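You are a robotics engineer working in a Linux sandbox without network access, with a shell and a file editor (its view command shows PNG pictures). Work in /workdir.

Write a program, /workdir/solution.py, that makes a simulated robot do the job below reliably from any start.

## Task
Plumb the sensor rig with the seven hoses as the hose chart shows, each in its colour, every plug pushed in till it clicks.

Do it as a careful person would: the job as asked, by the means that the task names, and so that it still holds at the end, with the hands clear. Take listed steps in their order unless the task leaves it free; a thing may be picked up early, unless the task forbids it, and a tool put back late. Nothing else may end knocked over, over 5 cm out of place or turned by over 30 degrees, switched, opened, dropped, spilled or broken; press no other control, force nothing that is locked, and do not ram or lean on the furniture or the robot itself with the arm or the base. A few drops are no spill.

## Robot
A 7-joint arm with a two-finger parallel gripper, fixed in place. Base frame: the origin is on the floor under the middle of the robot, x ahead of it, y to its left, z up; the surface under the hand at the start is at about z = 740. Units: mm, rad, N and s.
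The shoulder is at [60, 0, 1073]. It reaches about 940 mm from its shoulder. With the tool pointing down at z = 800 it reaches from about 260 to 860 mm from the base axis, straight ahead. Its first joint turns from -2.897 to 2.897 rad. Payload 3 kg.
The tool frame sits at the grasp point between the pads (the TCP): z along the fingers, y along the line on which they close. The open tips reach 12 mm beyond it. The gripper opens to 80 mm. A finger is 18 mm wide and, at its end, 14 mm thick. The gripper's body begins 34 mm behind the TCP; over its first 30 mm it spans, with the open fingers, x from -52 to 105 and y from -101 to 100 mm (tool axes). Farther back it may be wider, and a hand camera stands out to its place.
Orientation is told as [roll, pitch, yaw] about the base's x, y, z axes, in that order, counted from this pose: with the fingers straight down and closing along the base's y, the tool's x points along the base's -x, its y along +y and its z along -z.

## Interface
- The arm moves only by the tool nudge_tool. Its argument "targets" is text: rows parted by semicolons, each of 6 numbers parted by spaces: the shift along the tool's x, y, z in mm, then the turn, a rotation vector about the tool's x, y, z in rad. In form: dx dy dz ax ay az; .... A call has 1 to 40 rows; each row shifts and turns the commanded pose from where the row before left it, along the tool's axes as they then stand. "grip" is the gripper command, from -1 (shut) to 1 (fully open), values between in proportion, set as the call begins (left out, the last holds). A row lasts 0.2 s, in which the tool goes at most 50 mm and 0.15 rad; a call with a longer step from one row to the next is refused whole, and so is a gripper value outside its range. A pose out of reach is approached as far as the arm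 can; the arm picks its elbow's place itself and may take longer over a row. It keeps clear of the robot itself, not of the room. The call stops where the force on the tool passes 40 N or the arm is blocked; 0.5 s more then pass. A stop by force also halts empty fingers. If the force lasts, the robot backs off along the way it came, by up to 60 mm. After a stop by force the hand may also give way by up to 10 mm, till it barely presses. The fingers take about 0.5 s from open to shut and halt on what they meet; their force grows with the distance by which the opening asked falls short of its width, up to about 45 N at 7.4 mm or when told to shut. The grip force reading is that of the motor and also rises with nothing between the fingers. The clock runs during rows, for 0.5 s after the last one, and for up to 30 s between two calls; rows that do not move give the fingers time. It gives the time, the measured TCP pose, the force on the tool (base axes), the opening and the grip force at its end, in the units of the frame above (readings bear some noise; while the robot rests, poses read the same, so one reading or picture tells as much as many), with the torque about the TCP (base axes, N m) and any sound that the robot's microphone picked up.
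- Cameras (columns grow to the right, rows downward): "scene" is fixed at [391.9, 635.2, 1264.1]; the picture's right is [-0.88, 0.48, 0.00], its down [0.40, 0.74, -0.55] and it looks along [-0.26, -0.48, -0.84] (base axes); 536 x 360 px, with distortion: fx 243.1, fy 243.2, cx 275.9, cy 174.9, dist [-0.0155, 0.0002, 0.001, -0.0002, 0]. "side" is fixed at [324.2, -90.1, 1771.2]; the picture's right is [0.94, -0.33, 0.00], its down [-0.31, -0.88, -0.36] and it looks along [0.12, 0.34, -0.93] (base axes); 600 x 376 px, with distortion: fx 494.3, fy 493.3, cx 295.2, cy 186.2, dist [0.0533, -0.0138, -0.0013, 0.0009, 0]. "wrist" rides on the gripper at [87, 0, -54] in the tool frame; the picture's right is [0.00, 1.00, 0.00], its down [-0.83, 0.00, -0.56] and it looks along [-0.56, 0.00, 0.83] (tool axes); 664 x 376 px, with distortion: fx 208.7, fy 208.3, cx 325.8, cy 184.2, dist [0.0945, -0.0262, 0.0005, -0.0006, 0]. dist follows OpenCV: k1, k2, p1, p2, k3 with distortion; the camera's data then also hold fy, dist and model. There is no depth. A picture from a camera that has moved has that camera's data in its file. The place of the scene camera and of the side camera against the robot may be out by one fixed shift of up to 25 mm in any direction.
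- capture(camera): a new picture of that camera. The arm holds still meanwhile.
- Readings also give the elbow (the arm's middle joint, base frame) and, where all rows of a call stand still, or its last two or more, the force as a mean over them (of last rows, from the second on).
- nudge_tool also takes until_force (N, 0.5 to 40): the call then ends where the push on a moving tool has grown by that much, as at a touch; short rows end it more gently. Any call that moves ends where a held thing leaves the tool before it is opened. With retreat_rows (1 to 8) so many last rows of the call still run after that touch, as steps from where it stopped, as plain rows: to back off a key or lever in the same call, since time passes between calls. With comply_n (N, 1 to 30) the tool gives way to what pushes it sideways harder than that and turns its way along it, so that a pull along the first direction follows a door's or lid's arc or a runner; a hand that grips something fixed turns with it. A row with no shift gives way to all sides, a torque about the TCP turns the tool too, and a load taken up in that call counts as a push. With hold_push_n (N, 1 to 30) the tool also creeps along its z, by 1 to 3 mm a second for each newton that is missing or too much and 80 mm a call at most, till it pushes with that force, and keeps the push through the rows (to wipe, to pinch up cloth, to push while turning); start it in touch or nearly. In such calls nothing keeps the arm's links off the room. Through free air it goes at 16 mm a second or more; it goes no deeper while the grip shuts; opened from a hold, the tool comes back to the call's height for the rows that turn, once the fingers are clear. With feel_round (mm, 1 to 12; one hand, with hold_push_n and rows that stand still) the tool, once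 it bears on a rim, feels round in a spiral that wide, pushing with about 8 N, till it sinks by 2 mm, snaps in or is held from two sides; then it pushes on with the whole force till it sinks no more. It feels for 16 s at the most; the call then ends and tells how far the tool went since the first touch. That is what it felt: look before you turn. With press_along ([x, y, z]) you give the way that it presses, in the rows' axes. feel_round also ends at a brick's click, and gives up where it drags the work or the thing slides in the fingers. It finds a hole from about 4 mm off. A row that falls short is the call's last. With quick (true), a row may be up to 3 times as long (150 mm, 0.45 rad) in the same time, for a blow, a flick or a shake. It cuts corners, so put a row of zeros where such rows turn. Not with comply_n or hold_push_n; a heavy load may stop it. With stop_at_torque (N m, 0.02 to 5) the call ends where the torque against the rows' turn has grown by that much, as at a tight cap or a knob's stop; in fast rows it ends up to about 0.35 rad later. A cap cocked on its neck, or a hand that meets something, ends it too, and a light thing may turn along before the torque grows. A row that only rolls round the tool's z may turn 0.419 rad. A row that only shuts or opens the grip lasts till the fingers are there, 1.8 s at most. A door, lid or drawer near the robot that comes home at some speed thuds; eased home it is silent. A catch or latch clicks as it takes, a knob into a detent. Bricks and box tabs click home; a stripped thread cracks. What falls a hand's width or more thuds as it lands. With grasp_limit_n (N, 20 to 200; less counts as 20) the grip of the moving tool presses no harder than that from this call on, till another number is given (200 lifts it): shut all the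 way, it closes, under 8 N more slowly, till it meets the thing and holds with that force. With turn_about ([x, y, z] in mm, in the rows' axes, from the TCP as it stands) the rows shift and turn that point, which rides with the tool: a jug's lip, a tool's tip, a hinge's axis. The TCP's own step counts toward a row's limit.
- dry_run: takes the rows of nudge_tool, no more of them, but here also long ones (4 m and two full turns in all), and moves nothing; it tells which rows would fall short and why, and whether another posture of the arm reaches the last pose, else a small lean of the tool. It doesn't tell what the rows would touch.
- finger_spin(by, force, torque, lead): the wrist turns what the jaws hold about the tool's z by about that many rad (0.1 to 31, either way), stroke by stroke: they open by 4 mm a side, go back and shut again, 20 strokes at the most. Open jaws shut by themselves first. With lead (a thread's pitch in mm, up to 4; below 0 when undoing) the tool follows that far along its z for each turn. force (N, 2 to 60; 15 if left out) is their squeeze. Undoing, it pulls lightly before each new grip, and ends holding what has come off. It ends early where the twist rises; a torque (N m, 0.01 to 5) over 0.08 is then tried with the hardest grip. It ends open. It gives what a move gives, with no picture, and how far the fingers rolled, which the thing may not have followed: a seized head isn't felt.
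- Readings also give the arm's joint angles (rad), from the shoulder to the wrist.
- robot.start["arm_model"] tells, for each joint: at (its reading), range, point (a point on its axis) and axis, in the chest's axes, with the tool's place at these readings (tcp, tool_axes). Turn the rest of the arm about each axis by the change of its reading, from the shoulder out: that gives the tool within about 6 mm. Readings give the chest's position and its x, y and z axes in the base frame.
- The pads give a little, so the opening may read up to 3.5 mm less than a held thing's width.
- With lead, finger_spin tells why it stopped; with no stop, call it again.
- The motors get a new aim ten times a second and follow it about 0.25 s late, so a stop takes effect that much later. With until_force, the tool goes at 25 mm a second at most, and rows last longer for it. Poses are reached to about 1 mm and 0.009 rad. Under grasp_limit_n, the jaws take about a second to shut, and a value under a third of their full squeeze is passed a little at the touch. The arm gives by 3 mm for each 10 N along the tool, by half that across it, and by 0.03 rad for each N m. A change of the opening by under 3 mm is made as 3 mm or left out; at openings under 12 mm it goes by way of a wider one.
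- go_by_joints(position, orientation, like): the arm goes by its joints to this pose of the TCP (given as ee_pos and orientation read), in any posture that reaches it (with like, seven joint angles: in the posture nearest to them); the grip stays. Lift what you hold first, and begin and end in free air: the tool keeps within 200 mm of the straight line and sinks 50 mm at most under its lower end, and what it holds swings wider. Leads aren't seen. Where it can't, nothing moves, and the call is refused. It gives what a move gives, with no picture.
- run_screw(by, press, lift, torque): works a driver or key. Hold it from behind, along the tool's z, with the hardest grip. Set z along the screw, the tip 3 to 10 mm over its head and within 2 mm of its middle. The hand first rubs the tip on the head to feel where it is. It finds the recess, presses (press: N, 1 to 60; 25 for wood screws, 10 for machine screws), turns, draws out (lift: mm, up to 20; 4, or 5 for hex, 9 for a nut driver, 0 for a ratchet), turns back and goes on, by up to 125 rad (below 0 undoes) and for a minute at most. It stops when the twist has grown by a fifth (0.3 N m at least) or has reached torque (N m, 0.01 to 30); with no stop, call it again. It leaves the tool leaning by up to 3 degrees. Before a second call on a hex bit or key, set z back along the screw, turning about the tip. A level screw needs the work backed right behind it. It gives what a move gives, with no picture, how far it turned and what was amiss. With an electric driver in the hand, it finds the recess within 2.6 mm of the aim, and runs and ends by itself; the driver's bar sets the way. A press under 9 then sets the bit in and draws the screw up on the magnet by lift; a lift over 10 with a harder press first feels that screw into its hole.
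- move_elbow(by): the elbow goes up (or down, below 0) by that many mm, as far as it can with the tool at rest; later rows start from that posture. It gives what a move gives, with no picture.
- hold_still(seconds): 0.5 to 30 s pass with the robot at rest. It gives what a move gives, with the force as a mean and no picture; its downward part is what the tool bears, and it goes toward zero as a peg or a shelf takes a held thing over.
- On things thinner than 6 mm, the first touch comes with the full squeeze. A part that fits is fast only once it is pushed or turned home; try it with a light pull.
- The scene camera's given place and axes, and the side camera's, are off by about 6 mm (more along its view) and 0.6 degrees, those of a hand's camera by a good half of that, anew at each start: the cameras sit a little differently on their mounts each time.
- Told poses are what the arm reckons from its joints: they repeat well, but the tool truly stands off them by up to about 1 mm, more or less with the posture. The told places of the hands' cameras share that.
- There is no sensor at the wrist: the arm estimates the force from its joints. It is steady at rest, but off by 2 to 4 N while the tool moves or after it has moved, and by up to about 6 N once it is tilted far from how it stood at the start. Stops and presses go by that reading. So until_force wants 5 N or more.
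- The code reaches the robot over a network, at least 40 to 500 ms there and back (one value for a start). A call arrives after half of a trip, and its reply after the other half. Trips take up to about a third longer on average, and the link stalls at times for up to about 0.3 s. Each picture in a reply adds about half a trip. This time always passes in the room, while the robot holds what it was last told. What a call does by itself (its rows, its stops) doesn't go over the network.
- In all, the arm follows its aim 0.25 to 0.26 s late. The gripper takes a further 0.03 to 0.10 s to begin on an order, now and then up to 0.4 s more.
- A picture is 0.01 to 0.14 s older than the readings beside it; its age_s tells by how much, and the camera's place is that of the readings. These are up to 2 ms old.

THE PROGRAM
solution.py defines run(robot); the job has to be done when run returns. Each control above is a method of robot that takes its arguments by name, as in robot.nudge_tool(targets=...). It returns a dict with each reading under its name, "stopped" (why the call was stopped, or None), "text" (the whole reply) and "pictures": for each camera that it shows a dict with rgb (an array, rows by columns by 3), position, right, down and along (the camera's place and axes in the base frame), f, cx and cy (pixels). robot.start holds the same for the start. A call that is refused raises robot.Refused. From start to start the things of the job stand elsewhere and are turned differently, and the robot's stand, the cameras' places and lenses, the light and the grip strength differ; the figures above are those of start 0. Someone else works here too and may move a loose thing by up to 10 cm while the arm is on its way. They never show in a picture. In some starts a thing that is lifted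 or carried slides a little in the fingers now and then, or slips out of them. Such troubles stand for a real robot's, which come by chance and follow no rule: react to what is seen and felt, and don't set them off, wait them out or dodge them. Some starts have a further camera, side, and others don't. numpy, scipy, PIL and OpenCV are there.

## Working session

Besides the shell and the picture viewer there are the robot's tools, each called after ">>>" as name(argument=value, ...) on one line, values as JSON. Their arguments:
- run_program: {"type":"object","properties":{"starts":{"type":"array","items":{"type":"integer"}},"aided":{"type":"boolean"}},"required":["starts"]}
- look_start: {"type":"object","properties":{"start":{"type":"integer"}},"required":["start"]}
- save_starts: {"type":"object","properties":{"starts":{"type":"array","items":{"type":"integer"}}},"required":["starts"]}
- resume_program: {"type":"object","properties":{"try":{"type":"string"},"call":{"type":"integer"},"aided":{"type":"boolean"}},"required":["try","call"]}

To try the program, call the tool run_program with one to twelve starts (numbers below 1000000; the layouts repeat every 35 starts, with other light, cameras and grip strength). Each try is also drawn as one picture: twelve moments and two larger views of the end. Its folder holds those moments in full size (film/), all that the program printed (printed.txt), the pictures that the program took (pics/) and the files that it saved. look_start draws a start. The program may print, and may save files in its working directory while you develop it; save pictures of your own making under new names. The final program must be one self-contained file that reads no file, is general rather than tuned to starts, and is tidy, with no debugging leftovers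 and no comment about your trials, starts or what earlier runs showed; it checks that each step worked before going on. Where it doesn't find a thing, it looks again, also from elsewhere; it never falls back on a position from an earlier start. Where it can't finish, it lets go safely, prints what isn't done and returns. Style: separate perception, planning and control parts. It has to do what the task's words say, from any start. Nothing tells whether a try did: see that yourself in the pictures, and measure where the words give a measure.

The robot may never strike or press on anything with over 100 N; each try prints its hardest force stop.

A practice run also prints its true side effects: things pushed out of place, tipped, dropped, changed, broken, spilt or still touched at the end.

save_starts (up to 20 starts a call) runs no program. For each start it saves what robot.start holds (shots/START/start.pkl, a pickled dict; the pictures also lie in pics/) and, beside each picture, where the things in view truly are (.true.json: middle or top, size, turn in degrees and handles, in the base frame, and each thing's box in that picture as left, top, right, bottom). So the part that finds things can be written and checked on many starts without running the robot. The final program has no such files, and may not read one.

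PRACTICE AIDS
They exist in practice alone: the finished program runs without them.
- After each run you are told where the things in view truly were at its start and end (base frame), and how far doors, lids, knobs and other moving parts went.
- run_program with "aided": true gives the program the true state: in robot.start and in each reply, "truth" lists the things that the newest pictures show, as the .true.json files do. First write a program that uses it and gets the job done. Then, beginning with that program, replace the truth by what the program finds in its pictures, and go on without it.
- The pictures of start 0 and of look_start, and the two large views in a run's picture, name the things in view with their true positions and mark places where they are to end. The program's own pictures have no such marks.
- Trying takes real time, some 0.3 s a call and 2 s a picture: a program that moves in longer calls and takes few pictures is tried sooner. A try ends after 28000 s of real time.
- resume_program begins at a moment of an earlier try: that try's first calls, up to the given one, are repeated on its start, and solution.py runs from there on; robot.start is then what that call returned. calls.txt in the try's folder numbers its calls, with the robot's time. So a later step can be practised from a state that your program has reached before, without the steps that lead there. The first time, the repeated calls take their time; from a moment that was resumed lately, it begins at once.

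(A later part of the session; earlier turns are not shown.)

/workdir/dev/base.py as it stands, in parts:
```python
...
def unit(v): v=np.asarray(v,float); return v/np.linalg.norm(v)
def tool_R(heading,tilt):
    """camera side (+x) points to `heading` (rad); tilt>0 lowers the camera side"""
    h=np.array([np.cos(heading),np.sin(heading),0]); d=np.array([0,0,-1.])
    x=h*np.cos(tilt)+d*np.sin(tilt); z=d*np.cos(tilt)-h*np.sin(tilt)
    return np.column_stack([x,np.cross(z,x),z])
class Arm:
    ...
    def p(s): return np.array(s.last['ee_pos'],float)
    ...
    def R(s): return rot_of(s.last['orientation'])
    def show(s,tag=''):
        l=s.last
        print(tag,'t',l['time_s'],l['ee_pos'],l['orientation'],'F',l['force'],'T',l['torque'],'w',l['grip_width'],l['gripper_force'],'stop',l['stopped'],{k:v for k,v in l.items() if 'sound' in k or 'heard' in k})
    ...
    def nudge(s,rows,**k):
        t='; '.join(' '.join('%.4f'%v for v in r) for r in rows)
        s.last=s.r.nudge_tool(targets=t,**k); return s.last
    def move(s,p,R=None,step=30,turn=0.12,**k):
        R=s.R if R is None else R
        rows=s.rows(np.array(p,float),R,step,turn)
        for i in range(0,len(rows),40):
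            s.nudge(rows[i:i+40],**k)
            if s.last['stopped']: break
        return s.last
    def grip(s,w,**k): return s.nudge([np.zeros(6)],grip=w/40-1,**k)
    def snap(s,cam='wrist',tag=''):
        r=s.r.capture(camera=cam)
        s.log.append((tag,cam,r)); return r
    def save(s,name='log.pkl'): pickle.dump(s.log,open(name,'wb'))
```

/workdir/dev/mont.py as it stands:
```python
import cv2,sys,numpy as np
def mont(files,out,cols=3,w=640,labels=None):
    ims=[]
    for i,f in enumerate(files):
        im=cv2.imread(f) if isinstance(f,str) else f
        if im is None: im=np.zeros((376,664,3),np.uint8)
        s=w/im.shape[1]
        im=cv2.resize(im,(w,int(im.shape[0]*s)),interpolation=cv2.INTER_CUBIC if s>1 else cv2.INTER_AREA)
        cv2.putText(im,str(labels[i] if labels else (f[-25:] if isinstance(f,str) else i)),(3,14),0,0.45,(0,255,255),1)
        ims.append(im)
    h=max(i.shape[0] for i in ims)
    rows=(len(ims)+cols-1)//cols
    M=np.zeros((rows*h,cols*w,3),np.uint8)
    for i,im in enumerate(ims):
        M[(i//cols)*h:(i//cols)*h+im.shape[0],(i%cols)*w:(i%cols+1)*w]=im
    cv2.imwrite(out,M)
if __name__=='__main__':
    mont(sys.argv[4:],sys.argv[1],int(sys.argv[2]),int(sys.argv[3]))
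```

View /workdir/view/a.png

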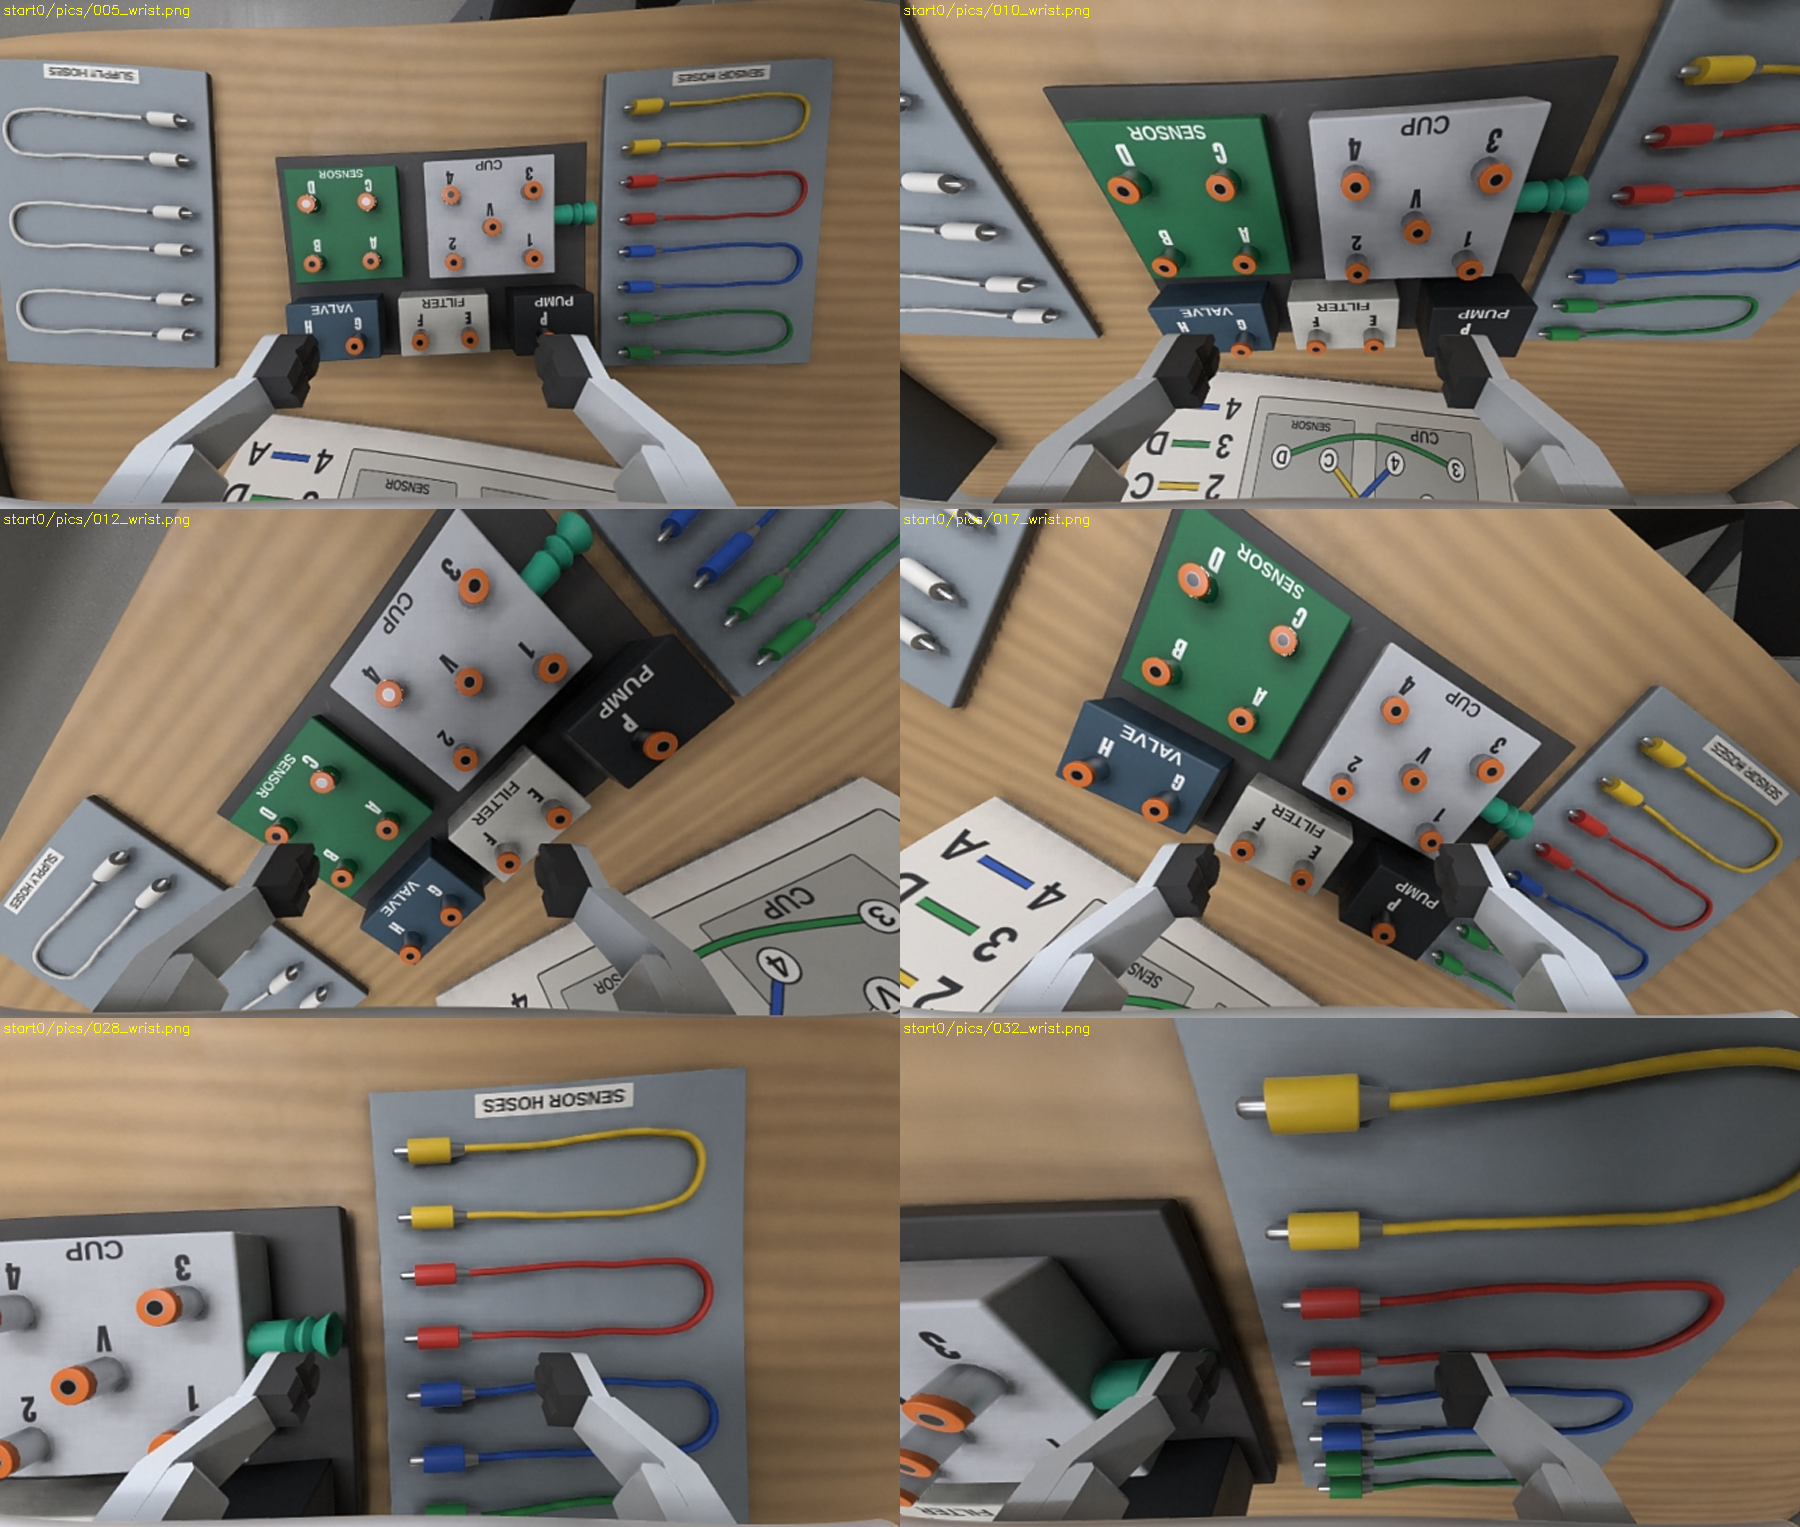

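```bash
cd /workdir; cat > dev/camlib.py <<'E'
import numpy as np, cv2, json
from scipy.spatial.transform import Rotation as Rot
class Cam:
    def __init__(s,d,rgb=None):
        s.p=np.array(d['position'],float); R=np.column_stack([d['right'],d['down'],d['along']])
        u,_,vt=np.linalg.svd(R); s.R=u@vt
        s.K=np.array([[d['f'],0,d['cx']],[0,d.get('fy',d['f']),d['cy']],[0,0,1.]]); s.D=np.array(d['dist'],float)
        s.rgb=d.get('rgb') if rgb is None else rgb
    def corrected(s,e):
        import copy; c=copy.copy(s); c.p=s.p+s.R@e[:3]; c.R=s.R@Rot.from_rotvec(e[3:6]).as_matrix(); return c
    def proj(s,P):
        Q=(np.atleast_2d(P)-s.p)@s.R; x=Q[:,0]/Q[:,2]; y=Q[:,1]/Q[:,2]; r=x*x+y*y; k1,k2,p1,p2,k3=s.D
        g=1+k1*r+k2*r*r+k3*r**3
        return np.c_[(x*g+2*p1*x*y+p2*(r+2*x*x))*s.K[0,0]+s.K[0,2],(y*g+p1*(r+2*y*y)+2*p2*x*y)*s.K[1,1]+s.K[1,2]]
    def ray(s,uv):
        n=cv2.undistortPointsIter(np.array(uv,float).reshape(-1,1,2),s.K,s.D,None,None,(3,50,1e-8)).reshape(-1,2)
        d=np.c_[n,np.ones(len(n))]@s.R.T; return d/np.linalg.norm(d,axis=1,keepdims=True)
    def onz(s,uv,z):
        d=s.ray(uv); return s.p+d*((z-s.p[2])/d[:,2])[:,None]
def load(png):
    return Cam(json.load(open(png[:-4]+'.json')),cv2.imread(png)[:,:,::-1].copy())
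def ortho(c,centre,yaw,z,w,h,res):
    u,v=np.meshgrid((np.arange(int(w/res))+.5)*res-w/2,(np.arange(int(h/res))+.5)*res-h/2)
    fw=np.array([np.cos(yaw),np.sin(yaw)]); rt=np.array([fw[1],-fw[0]])
    P=np.array(centre[:2])+u[...,None]*rt-v[...,None]*fw
    uv=c.proj(np.c_[P.reshape(-1,2),np.full(u.size,z)]).reshape(*u.shape,2).astype(np.float32)
    return cv2.remap(c.rgb,uv[...,0],uv[...,1],cv2.INTER_CUBIC)
E
cat > dev/fitrig.py <<'E'
import sys; sys.path.insert(0,'/workdir/dev')
from camlib import *
from scipy.optimize import least_squares
import glob
fs=[f'/workdir/runs/003_start0/pics/{n:03d}_wrist.png' for n in (5,8,10,12,15,17,20,22,28)]
cams=[load(f) for f in fs]
def rings(c):
    im=c.rgb.astype(np.float32); r,g,b=im[...,0],im[...,1],im[...,2]
    up=cv2.resize((r-g)/(r+g+b+20),None,fx=4,fy=4,interpolation=cv2.INTER_CUBIC)
    up2=cv2.resize((g-b)/(r+g+b+20),None,fx=4,fy=4,interpolation=cv2.INTER_CUBIC)
    m=((up>0.17)&(up2>0.05)).astype(np.uint8)
    cs,h=cv2.findContours(m,cv2.RETR_CCOMP,cv2.CHAIN_APPROX_NONE)
    out=[]
    for i,k in enumerate(cs):
        if h[0][i][3]>=0 and len(k)>12:
            e=cv2.fitEllipse(k); eo=cv2.fitEllipse(cs[h[0][i][3]])
            out.append(((np.array(e[0])+.5)/4-.5,max(e[1])/4,max(eo[1])/4))
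    return out
obs=[rings(c) for c in cams]
print([len(o) for o in obs])
c=cams[0]
s=664/900
pix=dict(D=(307,203),C=(367,201),B=(313,263),A=(371,261),n4=(450,195),n3=(533,190),V=(492,226),n2=(453,262),n1=(534,258),G=(354,346),F=(420,342),E=(470,340))
names=list(pix)+['H','P']
P=c.onz(np.array(list(pix.values()))*s,795)
c=cams[3]; P=np.r_[P,c.onz(np.array([(410,955-509),(660,746-509)])*s,800)]
e=np.zeros(6)
for it,th in enumerate((12,8,4,2,1.5)):
    A=[]
    for j,c in enumerate(cams):
        uv=c.corrected(e).proj(P)
        for o in obs[j]:
            d=np.linalg.norm(uv-o[0],axis=1); k=d.argmin()
            if d[k]<th: A.append((j,k,o[0],o[1],o[2]))
    def res(x):
        cc=[c.corrected(x[:6]) for c in cams]; Q=x[6:].reshape(-1,3)
        return np.r_[np.concatenate([cc[j].proj(Q[k])[0]-u for j,k,u,_,_ in A]),x[:3]/10,x[3:6]/0.02]
    r=least_squares(res,np.r_[e,P.ravel()],loss='soft_l1',f_scale=.5); e=r.x[:6]; P=r.x[6:].reshape(-1,3)
    print(len(A),np.sqrt(np.mean(r.fun**2)),e.round(4))
N=dict(zip(names,P))
rt=(N['n4']-N['n3']+N['n2']-N['n1']+N['D']-N['C']+N['B']-N['A']+3*(N['H']-N['P']))[:2]; rt/=np.linalg.norm(rt); fw=np.array([-rt[1],rt[0]])
print('fw',np.degrees(np.arctan2(fw[1],fw[0])),N['V'])
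for n in names:
    d=(N[n]-N['V'])[:2]; k=names.index(n)
    dia=[(a[3]*((P[k]-cams[a[0]].p)@cams[a[0]].R[:,2])/208.5,a[4]*((P[k]-cams[a[0]].p)@cams[a[0]].R[:,2])/208.5) for a in A if a[1]==k]
    print(n,round(d@fw,2),round(-d@rt,2),round(N[n][2],2),len(dia),np.median(dia,axis=0).round(1))
np.savez('/workdir/dev/rig0.npz',P=P,e=e)
yaw=np.arctan2(fw[1],fw[0])
ims=[ortho(cams[0].corrected(e),N['V'],yaw,748,800,300,0.5)]
cv2.imwrite('/workdir/view/a.png',np.vstack(ims)[:,:,::-1])
E
python3 dev/fitrig.py; python3 dev/mont.py view/b.png 2 900 runs/003_start0/pics/03[678]*.png runs/003_start0/pics/024_scene.png
```

```text
[12, 9, 11, 14, 10, 12, 11, 11, 3]
87 1.3980940418224 [ 5.2153e+00  1.3696e+00 -4.7951e+00  5.0000e-04  6.0000e-04 -5.0000e-03]
86 0.9787269564779139 [ 5.1216e+00  1.2019e+00 -4.4318e+00  0.0000e+00  1.1000e-03 -5.4000e-03]
84 0.5425695767040047 [ 5.1520e+00  1.1112e+00 -4.3713e+00 -1.0000e-04  1.0000e-03 -5.5000e-03]
80 0.3518278718607063 [ 5.1431e+00  1.2232e+00 -4.3092e+00  7.0000e-04  1.1000e-03 -5.4000e-03]
80 0.351827851708188 [ 5.1431e+00  1.2232e+00 -4.3092e+00  7.0000e-04  1.1000e-03 -5.4000e-03]
fw 57.32551225833254 [478.78560344 223.7524564  796.96452814]
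D 1048.29 -4973.6 -4645.09 1 [380.6 709.1]
C 857.07 -1911.8 -2494.73 1 [213.9 374.3]
B -9.66 -177.5 786.17 7 [ 9.8 17.9]
A 2.22 -122.74 786.24 6 [ 9.  15.5]
n4 -39.51 -30.45 796.85 4 [ 9.5 15.5]
n3 -23.28 44.04 796.94 9 [10.  18.7]
V 0.0 0.0 796.96 8 [ 9.1 15.8]
n2 23.34 -43.9 796.62 8 [ 8.6 15.2]
n1 39.55 30.72 796.52 9 [ 9.1 17.1]
G 75.34 -155.26 801.69 5 [ 8.5 16.7]
F 89.39 -95.17 800.62 7 [ 8.6 16.2]
E 99.43 -47.9 800.8 6 [ 8.5 16.1]
H 66.13 -203.16 800.31 4 [ 9.4 18.5]
P 115.1 21.75 810.39 5 [ 9.7 21.6]
```

View /workdir/view/b.png

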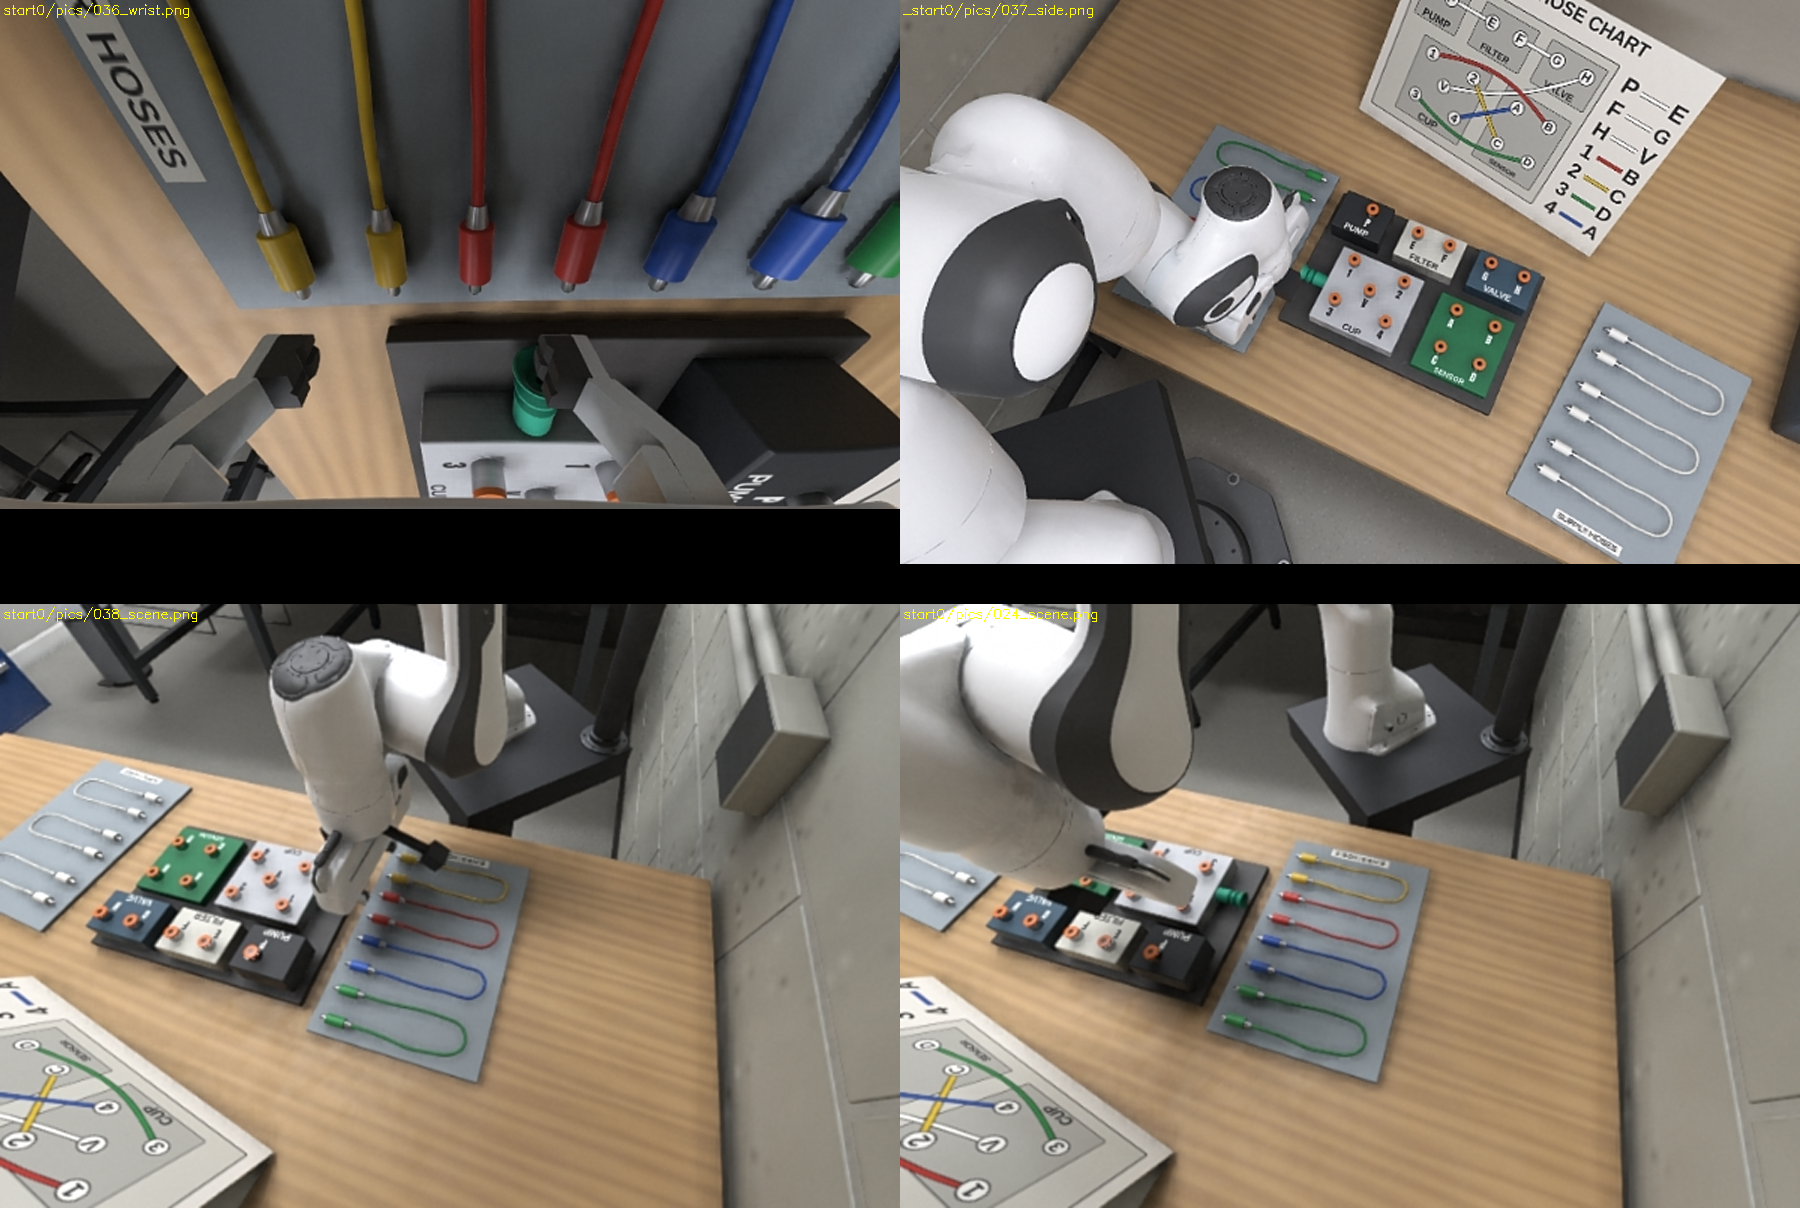

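```bash
cd /workdir; cat > dev/fitrig2.py <<'E'
import sys; sys.path.insert(0,'/workdir/dev')
from camlib import *
from scipy.optimize import least_squares
fs=[f'/workdir/runs/003_start0/pics/{n:03d}_wrist.png' for n in (5,8,10,12,15,17,20,22,28)]
cams=[load(f) for f in fs]
d=np.load('/workdir/dev/rig0.npz'); P=d['P'].copy(); e=d['e']
names='D C B A 4 3 V 2 1 G F E H P'.split()
s=664/900
P[:2]=cams[0].corrected(e).onz(np.array([(307,203),(367,201)])*s,786)
res_=0.25
g=(np.arange(64)+.5)*res_-8; rr=np.hypot(*np.meshgrid(g,g))
T=cv2.GaussianBlur(((rr>3.2)&(rr<7)).astype(np.float32),(0,0),2); M=(rr<6.2).astype(np.float32)
def meas(c,p):
    uv=c.proj(p)[0]
    if (p-c.p)@c.R[:,2]<20 or not(10<uv[0]<654 and 10<uv[1]<366): return None,0,None
    o=ortho(c,p,np.pi/2,p[2],24,24,res_); f=o.astype(np.float32)
    m=(f[...,0]-f[...,2])
    sc=cv2.matchTemplate(m,T,cv2.TM_CCOEFF_NORMED,mask=M); _,v,_,(x,y)=cv2.minMaxLoc(sc)
    if min(x,y)==0 or max(x,y)==sc.shape[0]-1: return None,0,o
    dx=.5*(sc[y,x-1]-sc[y,x+1])/(sc[y,x-1]-2*sc[y,x]+sc[y,x+1]); dy=.5*(sc[y-1,x]-sc[y+1,x])/(sc[y-1,x]-2*sc[y,x]+sc[y+1,x])
    q=p+np.array([(x+dx-16)*res_,-(y+dy-16)*res_,0])
    return c.proj(q)[0],v,o
for it in range(3):
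    A=[];tiles=[]
    for j,c in enumerate(cams):
        cc=c.corrected(e); row=[]
        for k in range(14):
            u,v,o=meas(cc,P[k]); o=np.zeros((96,96,3),np.uint8) if o is None else o
            cv2.putText(o,'%.2f'%v,(0,10),0,.35,(255,255,0)); row.append(o)
            if v>0.7: A.append((j,k,u))
        tiles.append(np.hstack(row))
    def res(x):
        cc=[c.corrected(x[:6]) for c in cams]; Q=x[6:].reshape(-1,3)
        return np.r_[np.concatenate([cc[j].proj(Q[k])[0]-u for j,k,u in A]),x[:3]/20,x[3:6]/0.05]
    r=least_squares(res,np.r_[e,P.ravel()],loss='soft_l1',f_scale=.3); e=r.x[:6]; P=r.x[6:].reshape(-1,3)
    print(len(A),np.sqrt(np.mean(r.fun**2)),e.round(4))
cv2.imwrite('/workdir/view/b.png',np.vstack(tiles[:6])[:,:,::-1])
N=dict(zip(names,P))
rt=(N['4']-N['3']+N['2']-N['1']+N['D']-N['C']+N['B']-N['A']+3*(N['H']-N['P']))[:2]; rt/=np.linalg.norm(rt); fw=np.array([-rt[1],rt[0]])
print('fw',np.degrees(np.arctan2(fw[1],fw[0])),N['V'])
for n in names:
    d=(N[n]-N['V'])[:2]; print(n,round(d@fw,2),round(-d@rt,2),round(N[n][2],2))
np.savez('/workdir/dev/rig1.npz',P=P,e=e)
yaw=np.arctan2(fw[1],fw[0])
c=load('/workdir/runs/003_start0/pics/032_wrist.png').corrected(e)
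o=ortho(c,[289,258],np.radians(46),754.5,80,40,0.08)
for x in range(0,81,5): cv2.line(o,(int(x/.08),0),(int(x/.08),20 if x%10 else 40),(255,255,255))
for x in range(0,41,5): cv2.line(o,(0,int(x/.08)),(20 if x%10 else 40,int(x/.08)),(255,255,255))
cv2.imwrite('/workdir/view/a.png',o[:,:,::-1])
E
python3 dev/fitrig2.py
```

```text
103 0.360781325639683 [ 5.0590e+00  1.1208e+00 -4.1761e+00  6.0000e-04  1.4000e-03 -5.5000e-03]
103 0.3609033675186019 [ 5.0584e+00  1.1203e+00 -4.1773e+00  6.0000e-04  1.4000e-03 -5.5000e-03]
103 0.3609022574035493 [ 5.0585e+00  1.1204e+00 -4.1775e+00  6.0000e-04  1.4000e-03 -5.5000e-03]
fw 45.08941621434962 [478.70467611 223.75971864 796.84094324]
D -29.97 -175.6 785.92
C -30.0 -119.46 785.86
B 28.27 -175.5 786.06
A 28.17 -119.22 786.27
4 -32.02 -38.05 796.43
3 -32.04 38.05 796.88
V 0.0 0.0 796.84
2 32.19 -37.96 796.48
1 32.23 38.33 796.4
G 107.33 -136.23 800.5
F 107.55 -73.98 800.39
E 107.5 -25.83 800.45
H 107.79 -184.59 800.09
P 107.83 45.6 810.34
```

View /workdir/view/b.png

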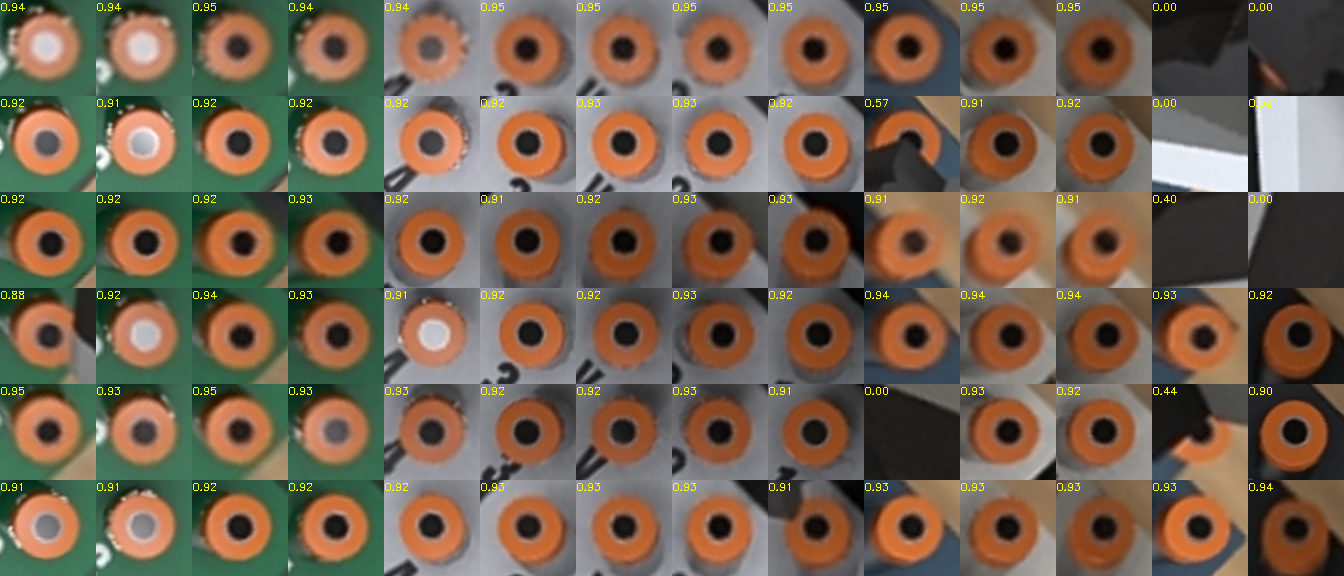

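View /workdir/view/a.png

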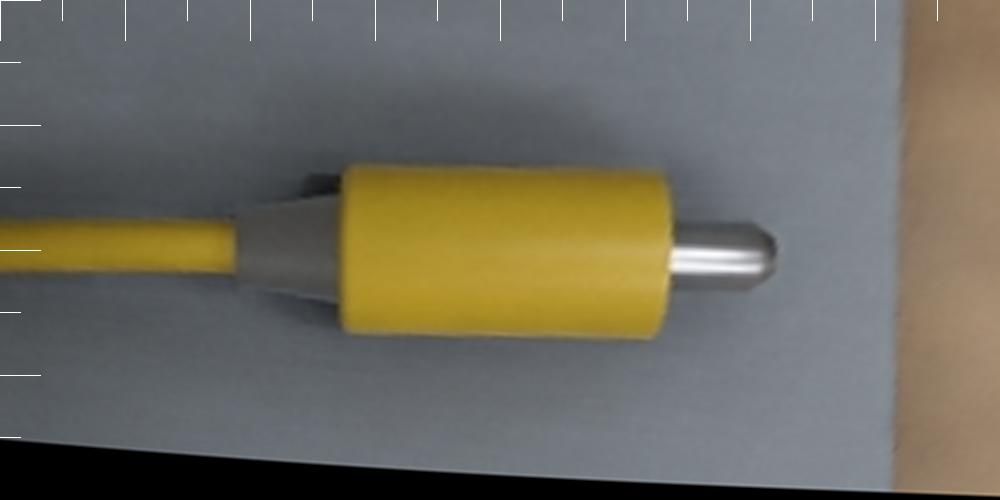

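```bash
cd /workdir; cat > dev/kin.py <<'E'
import numpy as np
from scipy.spatial.transform import Rotation as Rot
def rodr(k,t):
    K=np.array([[0,-k[2],k[1]],[k[2],0,-k[0]],[-k[1],k[0],0]]); return np.eye(3)+np.sin(t)*K+(1-np.cos(t))*K@K
class Kin:
    def __init__(s,start):
        m=start['arm_model']; o=np.array(start['chest position'])
        s.q0=np.array(m['at']); s.lim=np.array(m['range']); s.pt=np.array(m['point'])+o
        s.ax=np.array(m['axis']); s.ax/=np.linalg.norm(s.ax,axis=1,keepdims=True)
        s.tcp=np.array(m['tcp'])+o; u,_,vt=np.linalg.svd(np.array(m['tool_axes']).T); s.R=u@vt
    def fk(s,q):
        R=np.eye(3); t=np.zeros(3); P=[];A=[]
        for i in range(7):
            P.append(R@s.pt[i]+t); A.append(R@s.ax[i])
            Ri=rodr(s.ax[i],q[i]-s.q0[i]); t=t+R@(s.pt[i]-Ri@s.pt[i]); R=R@Ri
        return R@s.tcp+t,R@s.R,np.array(P),np.array(A)
    def ik(s,p,R,q,it=60,margin=0.05):
        q=np.array(q,float); lo,hi=s.lim[:,0]+margin,s.lim[:,1]-margin
        for _ in range(it):
            pp,RR,P,A=s.fk(q)
            e=np.r_[(p-pp)/300,Rot.from_matrix(R@RR.T).as_rotvec()]
            if np.abs(e).max()<3e-4: return q,True
            J=np.vstack([np.cross(A,pp-P).T/300,A.T])
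            dq=J.T@np.linalg.solve(J@J.T+1e-3*np.eye(6),e)
            sat=((q>=hi)&(dq>0))|((q<=lo)&(dq<0))
            if sat.any():
                J[:,sat]=0; dq=J.T@np.linalg.solve(J@J.T+1e-3*np.eye(6),e)
            q=np.clip(q+dq*min(1,0.4/np.abs(dq).max()),lo,hi)
        return q,False
E
cat > dev/reach.py <<'E'
import sys; sys.path.insert(0,'/workdir/dev')
from base import *; from kin import *; import json
for i in range(35):
    s=pickle.load(open(f'/workdir/shots/{i}/start.pkl','rb')); K=Kin(s)
    T=json.load(open(f'/workdir/shots/{i}/pics/000_side.true.json'))['things']
    W=np.array([t['centre'] for t in T if t['name']=='white hose plug']); WH=np.array([t['centre'] for t in T if t['name']=='white hose'])
    C=np.array([t['centre'] for t in T if t['name'] in('red hose plug','yellow hose plug')]); CH=np.array([t['centre'] for t in T if t['name'] in('red hose','yellow hose')])
    aw=unit((W.mean(0)-WH.mean(0))*[1,1,0]); ac=unit((C.mean(0)-CH.mean(0))*[1,1,0])
    fw=np.array([ac[1]*-1,ac[0],0]); C=np.r_[C,C+fw*145]
    out=[]
    for Ps,a in((W,aw),(C,ac)):
        o=[]
        for p in sorted(Ps,key=lambda p:p@fw):
            q=np.array([np.arctan2(p[1],p[0]),0.3,0,2,0,0.9,0]); best=-1
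            h=np.arctan2(a[1],a[0]); q[6]=(q[0]-(h-np.pi)+3.9)%(2*np.pi)-3.9
            for th in range(0,71,5):
                q,ok=K.ik(p+[0,0,8],tool_R(h,-np.radians(th)),q)
                if not ok: break
                best=th
            o.append(best)
        out.append(o)
    print(i,'fw %4.0f'%np.degrees(np.arctan2(fw[1],fw[0])),'W',W.mean(0)[:2].round(),out[0],'C',C.mean(0)[:2].round(),out[1])
E
python3 dev/reach.py
```

```text
0 fw   45 W [701.  -8.] [70, 70, 60, 50, 40, 30] C [379. 348.] [70, 70, 70, 70, 70, 70, 70, 70]
1 fw   -8 W [ 436. -407.] [70, 70, 70, 70, 70, 60] C [442.  87.] [70, 70, 70, 70, 70, 70, 70, 70]
2 fw   46 W [698.  42.] [70, 65, 55, 50, 40, 30] C [357. 373.] [70, 70, 70, 70, 70, 70, 70, 70]
3 fw   -3 W [ 612. -351.] [70, 70, 65, 55, 35, 25] C [620. 158.] [70, 70, 70, 70, 70, 70, 70, 60]
4 fw   41 W [716. -26.] [65, 60, 50, 45, 35, 25] C [380. 338.] [70, 70, 70, 70, 70, 70, 70, 70]
5 fw   -4 W [ 446. -384.] [70, 70, 70, 70, 70, 65] C [468. 110.] [70, 70, 70, 70, 70, 70, 70, 70]
6 fw   43 W [638.  70.] [70, 70, 70, 70, 65, 55] C [286. 436.] [70, 70, 70, 70, 70, 70, 70, 70]
7 fw   34 W [678.  29.] [70, 70, 70, 60, 50, 40] C [341. 378.] [70, 70, 70, 70, 70, 70, 70, 70]
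8 fw   31 W [708.  54.] [70, 65, 55, 50, 35, 25] C [366. 419.] [70, 70, 70, 70, 70, 70, 70, 70]
9 fw   56 W [676. 116.] [70, 70, 70, 60, 50, 35] C [345. 458.] [70, 70, 70, 70, 70, 70, 70, 70]
10 fw    9 W [ 563. -417.] [70, 70, 60, 50, 35, 25] C [556.  70.] [70, 70, 70, 70, 70, 70, 70, 70]
11 fw   52 W [724.  10.] [65, 60, 50, 40, 30, 20] C [373. 349.] [70, 70, 70, 70, 70, 70, 70, 70]
12 fw   42 W [753.  32.] [55, 45, 40, 30, 20, 10] C [425. 369.] [70, 70, 70, 70, 70, 70, 70, 70]
13 fw   40 W [709.  18.] [70, 65, 55, 50, 35, 25] C [375. 352.] [70, 70, 70, 70, 70, 70, 70, 70]
14 fw   56 W [652.  54.] [70, 70, 70, 70, 55, 45] C [287. 437.] [70, 70, 70, 70, 70, 70, 70, 70]
15 fw   -1 W [ 611. -348.] [70, 70, 70, 55, 40, 25] C [617. 135.] [70, 70, 70, 70, 70, 70, 70, 70]
16 fw   -7 W [ 619. -363.] [70, 70, 60, 50, 30, 20] C [613. 154.] [70, 70, 70, 70, 70, 70, 70, 60]
17 fw   48 W [633.  81.] [70, 70, 70, 70, 70, 60] C [296. 419.] [70, 70, 70, 70, 70, 70, 70, 70]
18 fw   41 W [664.  72.] [70, 70, 70, 65, 55, 40] C [304. 403.] [70, 70, 70, 70, 70, 70, 70, 70]
19 fw   40 W [679. 104.] [70, 70, 70, 60, 45, 35] C [319. 445.] [70, 70, 70, 70, 70, 70, 70, 70]
20 fw   42 W [684.  32.] [70, 70, 70, 60, 45, 35] C [332. 384.] [70, 70, 70, 70, 70, 70, 70, 70]
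21 fw    2 W [ 470. -380.] [70, 70, 70, 70, 70, 60] C [442.  78.] [70, 70, 70, 70, 70, 70, 70, 70]
22 fw   35 W [718. 120.] [70, 70, 55, 45, 30, 20] C [357. 501.] [70, 70, 70, 70, 70, 70, 70, 55]
23 fw   42 W [706. -17.] [65, 60, 50, 45, 35, 25] C [357. 344.] [70, 70, 70, 70, 70, 70, 70, 70]
24 fw    3 W [ 515. -437.] [70, 70, 60, 50, 40, 30] C [502.  31.] [70, 70, 70, 70, 70, 70, 70, 70]
25 fw    3 W [ 440. -441.] [70, 70, 70, 65, 55, 50] C [459.  28.] [70, 70, 70, 70, 70, 70, 70, 70]
26 fw   38 W [666. 102.] [70, 70, 70, 70, 55, 40] C [318. 451.] [70, 70, 70, 70, 70, 70, 70, 70]
27 fw   48 W [702.  -6.] [70, 70, 60, 50, 40, 30] C [365. 371.] [70, 70, 70, 70, 70, 70, 70, 70]
28 fw   46 W [713.  60.] [70, 70, 60, 50, 35, 25] C [350. 419.] [70, 70, 70, 70, 70, 70, 70, 70]
29 fw   -8 W [ 640. -411.] [60, 55, 40, 30, 15, -1] C [664. 102.] [70, 70, 70, 70, 70, 70, 65, 45]
30 fw   41 W [715.  -8.] [70, 65, 55, 45, 35, 25] C [365. 358.] [70, 70, 70, 70, 70, 70, 70, 70]
31 fw   37 W [654. 134.] [70, 70, 70, 70, 60, 45] C [289. 487.] [70, 70, 70, 70, 70, 70, 70, 70]
32 fw   48 W [749. 110.] [70, 60, 45, 35, 20, 5] C [389. 454.] [70, 70, 70, 70, 70, 70, 70, 70]
33 fw   41 W [621.  81.] [70, 70, 70, 70, 65, 55] C [277. 425.] [70, 70, 70, 70, 70, 70, 70, 70]
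34 fw   40 W [719.   5.] [70, 60, 50, 45, 30, 20] C [369. 367.] [70, 70, 70, 70, 70, 70, 70, 70]
```

```bash
cd /workdir; cat > dev/e2.py <<'E'
FW=np.radians(45.09); V=np.array([478.7,223.76,796.8])
fw=np.array([np.cos(FW),np.sin(FW),0]); lf=np.array([-fw[1],fw[0],0]); UP=np.array([0,0,1.])
PORTS={'1':(32,38,0),'2':(32,-38,0),'3':(-32,38,0),'4':(-32,-38,0),'V':(0,0,0),'A':(28.2,-119.3,-10.4),'B':(28.2,-175.5,-10.4),'C':(-30,-119.3,-10.4),'D':(-30,-175.5,-10.4)}
def port(n): f,l,z=PORTS[n]; return V+f*fw+l*lf+z*UP
def run(robot):
    a=Arm(robot)
    def look(tag,cams=('wrist','scene')):
        for c in cams: r=a.snap(c,tag)
        print('  truth',[(t['name'],t['centre'],t.get('yaw'),t.get('tilt')) for t in r['truth'] if 'red' in t['name']] if isinstance(r['truth'],list) else r['truth'])
    h=np.radians(-45); ax=np.array([np.cos(h),np.sin(h),0]); th=np.radians(50)
    c=np.array([367,336,754.3])-ax*1.0
    R=tool_R(h,-th)
    tcp=c-ax*4+UP*9
    a.grip(30)
    a.move(tcp+UP*120,R); a.show('above')
    a.move(tcp+UP*25,R); a.show('near'); look('near')
    a.move(tcp+UP*4,R); a.show('low')
    a.move(tcp-UP*5,R,step=2,until_force=6); a.show('touch'); print(a.last['text'])
    a.move(a.p+UP*0.7,R); a.show('off')
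    look('down',('wrist',))
    a.grip(0); a.show('shut'); look('shut',('wrist',))
    g=a.R.T@(c-a.p); d=a.R.T@ax; print('in hand',g,d)
    a.move(a.p+UP*60); a.show('lift'); look('lift')
    R2=tool_R(h,np.pi/2-th)
    tip=g+d*22
    P=port('1')
    a.move(P+UP*50-R@tip,R); look('over')
    a.move(P+UP*50-R2@tip,R2); a.show('turned'); look('turned',('wrist','scene','side'))
    R2=tool_R(FW+np.pi+0.3,np.pi/2-th)
    a.move(P+UP*50-R2@tip,R2); a.show('turned')
    a.move(P+UP*4-R2@tip,R2); a.show('hover'); look('hover',('wrist','scene','side'))
    for i in range(8):
        a.nudge([np.r_[d*2.5,0,0,0],np.zeros(6),np.zeros(6)]); a.show('push'); print('   tip',(a.p+a.R@tip-P).round(1))
        if 'click' in a.last['text']: print(a.last['text']); break
        if a.last['stopped']: break
    look('in',('wrist','scene','side'))
    a.grip(28); a.show('open')
    a.move(a.p-a.R[:,2]*30+UP*10); a.move(a.p+UP*100); look('end',('wrist','scene','side'))
    a.move(P+UP*120-fw*30,tool_R(FW+np.pi,-0.4)); look('end',('wrist',))
    a.save()
E
cat dev/base.py dev/e2.py > solution.py
```

```text
(no output)
```

>>> run_program(starts=[0], aided=true)

```text
start 0: the program ran to its end; ended at 40 s after 45 calls; force stops 0; side effects: none; picture: runs/004_start0/film.png
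truly, at the start (base frame, mm): red hose middle [288.0, 388.0, 751.0]; red hose plug middle [340.0, 309.0, 754.0], turned 45.0 degrees; red hose plug middle [367.0, 336.0, 754.0], turned -135.0 degrees; white hose middle [829.0, -22.0, 751.0]; white hose plug middle [756.0, 37.0, 754.0], turned -140.0 degrees; white hose plug middle [785.0, 61.0, 754.0], turned 39.0 degrees; white hose middle [759.0, -79.0, 751.0]; white hose plug middle [686.0, -20.0, 754.0], turned -140.0 degrees; white hose plug middle [716.0, 4.0, 754.0], turned 39.0 degrees; white hose middle [690.0, -136.0, 751.0]; white hose plug middle [617.0, -77.0, 754.0], turned -140.0 degrees; white hose plug middle [646.0, -53.0, 754.0], turned 39.0 degrees; yellow hose middle [237.0, 336.0, 751.0]; yellow hose plug middle [289.0, 258.0, 754.0], turned -133.0 degrees; yellow hose plug middle [316.0, 285.0, 754.0], turned -134.0 degrees; green hose middle [390.0, 489.0, 751.0]
truly, at the end (base frame, mm): red hose middle [439.0, 337.0, 827.0]; red hose plug middle [358.0, 283.0, 759.0], turned -17.0 degrees; red hose plug middle [474.0, 274.0, 809.0], turned 64.0 degrees; white hose middle [829.0, -22.0, 751.0]; white hose plug middle [756.0, 37.0, 754.0], turned -140.0 degrees; white hose plug middle [785.0, 61.0, 754.0], turned 39.0 degrees; white hose middle [759.0, -79.0, 751.0]; white hose plug middle [686.0, -20.0, 754.0], turned -140.0 degrees; white hose plug middle [716.0, 4.0, 754.0], turned 39.0 degrees; white hose middle [690.0, -136.0, 751.0]; white hose plug middle [617.0, -77.0, 754.0], turned -140.0 degrees; white hose plug middle [646.0, -53.0, 754.0], turned 39.0 degrees; yellow hose middle [238.0, 337.0, 751.0]; yellow hose plug middle [290.0, 259.0, 754.0], turned -128.0 degrees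; yellow hose plug middle [317.0, 286.0, 754.0], turned 43.0 degrees; green hose middle [391.0, 490.0, 751.0]
 846.0], -164.0, 89)]
turned t 18.1 [481.8, 267.2, 873.8] [-0.007, -0.702, 2.358] F [0.8, -1.7, -0.6] T [-0.03, 0.12, -0.05] w 11.5 44.8 stop None {}
  truth [('red hose', [397.0, 307.0, 884.0], None, None), ('red hose plug', [345.0, 272.0, 767.0], 47.0, 25), ('red hose plug', [474.0, 274.0, 868.0], 136.0, 0)]
turned t 21.1 [470.2, 264.0, 871.1] [-0.005, -0.692, 1.093] F [2.4, -2.8, 0.5] T [0.29, 0.08, 0.46] w 11.3 44.4 stop None {}
hover t 22.1 [470.7, 264.6, 826.9] [0.003, -0.7, 1.087] F [1.1, -3.0, 0.0] T [0.33, 0.07, 0.31] w 11.3 44.7 stop None {}
  truth [('red hose', [437.0, 336.0, 833.0], None, None), ('red hose plug', [357.0, 282.0, 759.0], -14.0, 63), ('red hose plug', [474.0, 274.0, 821.0], 64.0, 0)]
push t 23.6 [470.6, 264.5, 824.2] [0.002, -0.7, 1.089] F [1.0, -2.0, 0.0] T [0.12, 0.0, 0.29] w 11.3 44.9 stop None {}
   tip [0.  0.3 1.8]
push t 24.7 [470.7, 264.3, 822.0] [0.002, -0.7, 1.089] F [1.6, -1.5, 0.4] T [0.16, 0.05, 0.26] w 11.3 45.4 stop None {}
   tip [ 0.1  0.1 -0.4]
push t 25.9 [470.0, 265.1, 819.7] [0.005, -0.702, 1.087] F [-1.1, -2.0, 1.3] T [0.49, -0.03, 0.38] w 11.5 45.1 stop None {}
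   tip [-0.6  0.9 -2.7]
push t 27.1 [469.8, 265.1, 818.5] [0.005, -0.702, 1.089] F [-3.1, -2.1, 4.8] T [0.48, -0.09, 0.25] w 11.5 45.3 stop None {}
   tip [-0.8  0.9 -3.9]
push t 28.2 [470.0, 264.9, 817.2] [0.005, -0.703, 1.089] F [-3.9, -2.2, 8.4] T [0.55, -0.06, 0.3] w 11.5 45.3 stop None {}
   tip [-0.6  0.8 -5.2]
push t 29.4 [469.7, 264.9, 816.5] [0.005, -0.705, 1.089] F [-4.5, -3.0, 12.5] T [0.55, -0.03, 0.33] w 11.5 45.3 stop None {}
   tip [-0.9  0.8 -5.9]
push t 30.6 [470.0, 264.9, 815.5] [0.005, -0.709, 1.089] F [-5.9, -3.7, 17.9] T [0.58, -0.1, 0.29] w 11.5 45.6 stop None {}
   tip [-0.6  0.9 -6.8]
push t 31.8 [469.7, 264.8, 815.0] [0.004, -0.711, 1.091] F [-6.6, -4.2, 21.6] T [0.64, -0.1, 0.26] w 11.5 44.9 stop None {}
   tip [-0.8  0.8 -7.3]
  truth [('red hose', [439.0, 337.0, 826.0], None, None), ('red hose plug', [358.0, 283.0, 759.0], -17.0, 66), ('red hose plug', [474.0, 274.0, 809.0], 64.0, 1)]
open t 34.0 [469.7, 264.9, 815.0] [0.004, -0.711, 1.091] F [0.0, -3.8, 0.0] T [0.46, -0.17, 0.18] w 28.6 0.1 stop None {}
  truth [('red hose', [439.0, 337.0, 827.0], None, None), ('red hose plug', [358.0, 283.0, 759.0], -17.0, 66), ('red hose plug', [474.0, 274.0, 809.0], 64.0, 1)]
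  truth [('red hose', [439.0, 337.0, 827.0], None, None), ('red hose plug', [358.0, 283.0, 759.0], -17.0, 66), ('red hose plug', [474.0, 274.0, 809.0], 64.0, 1)]
```

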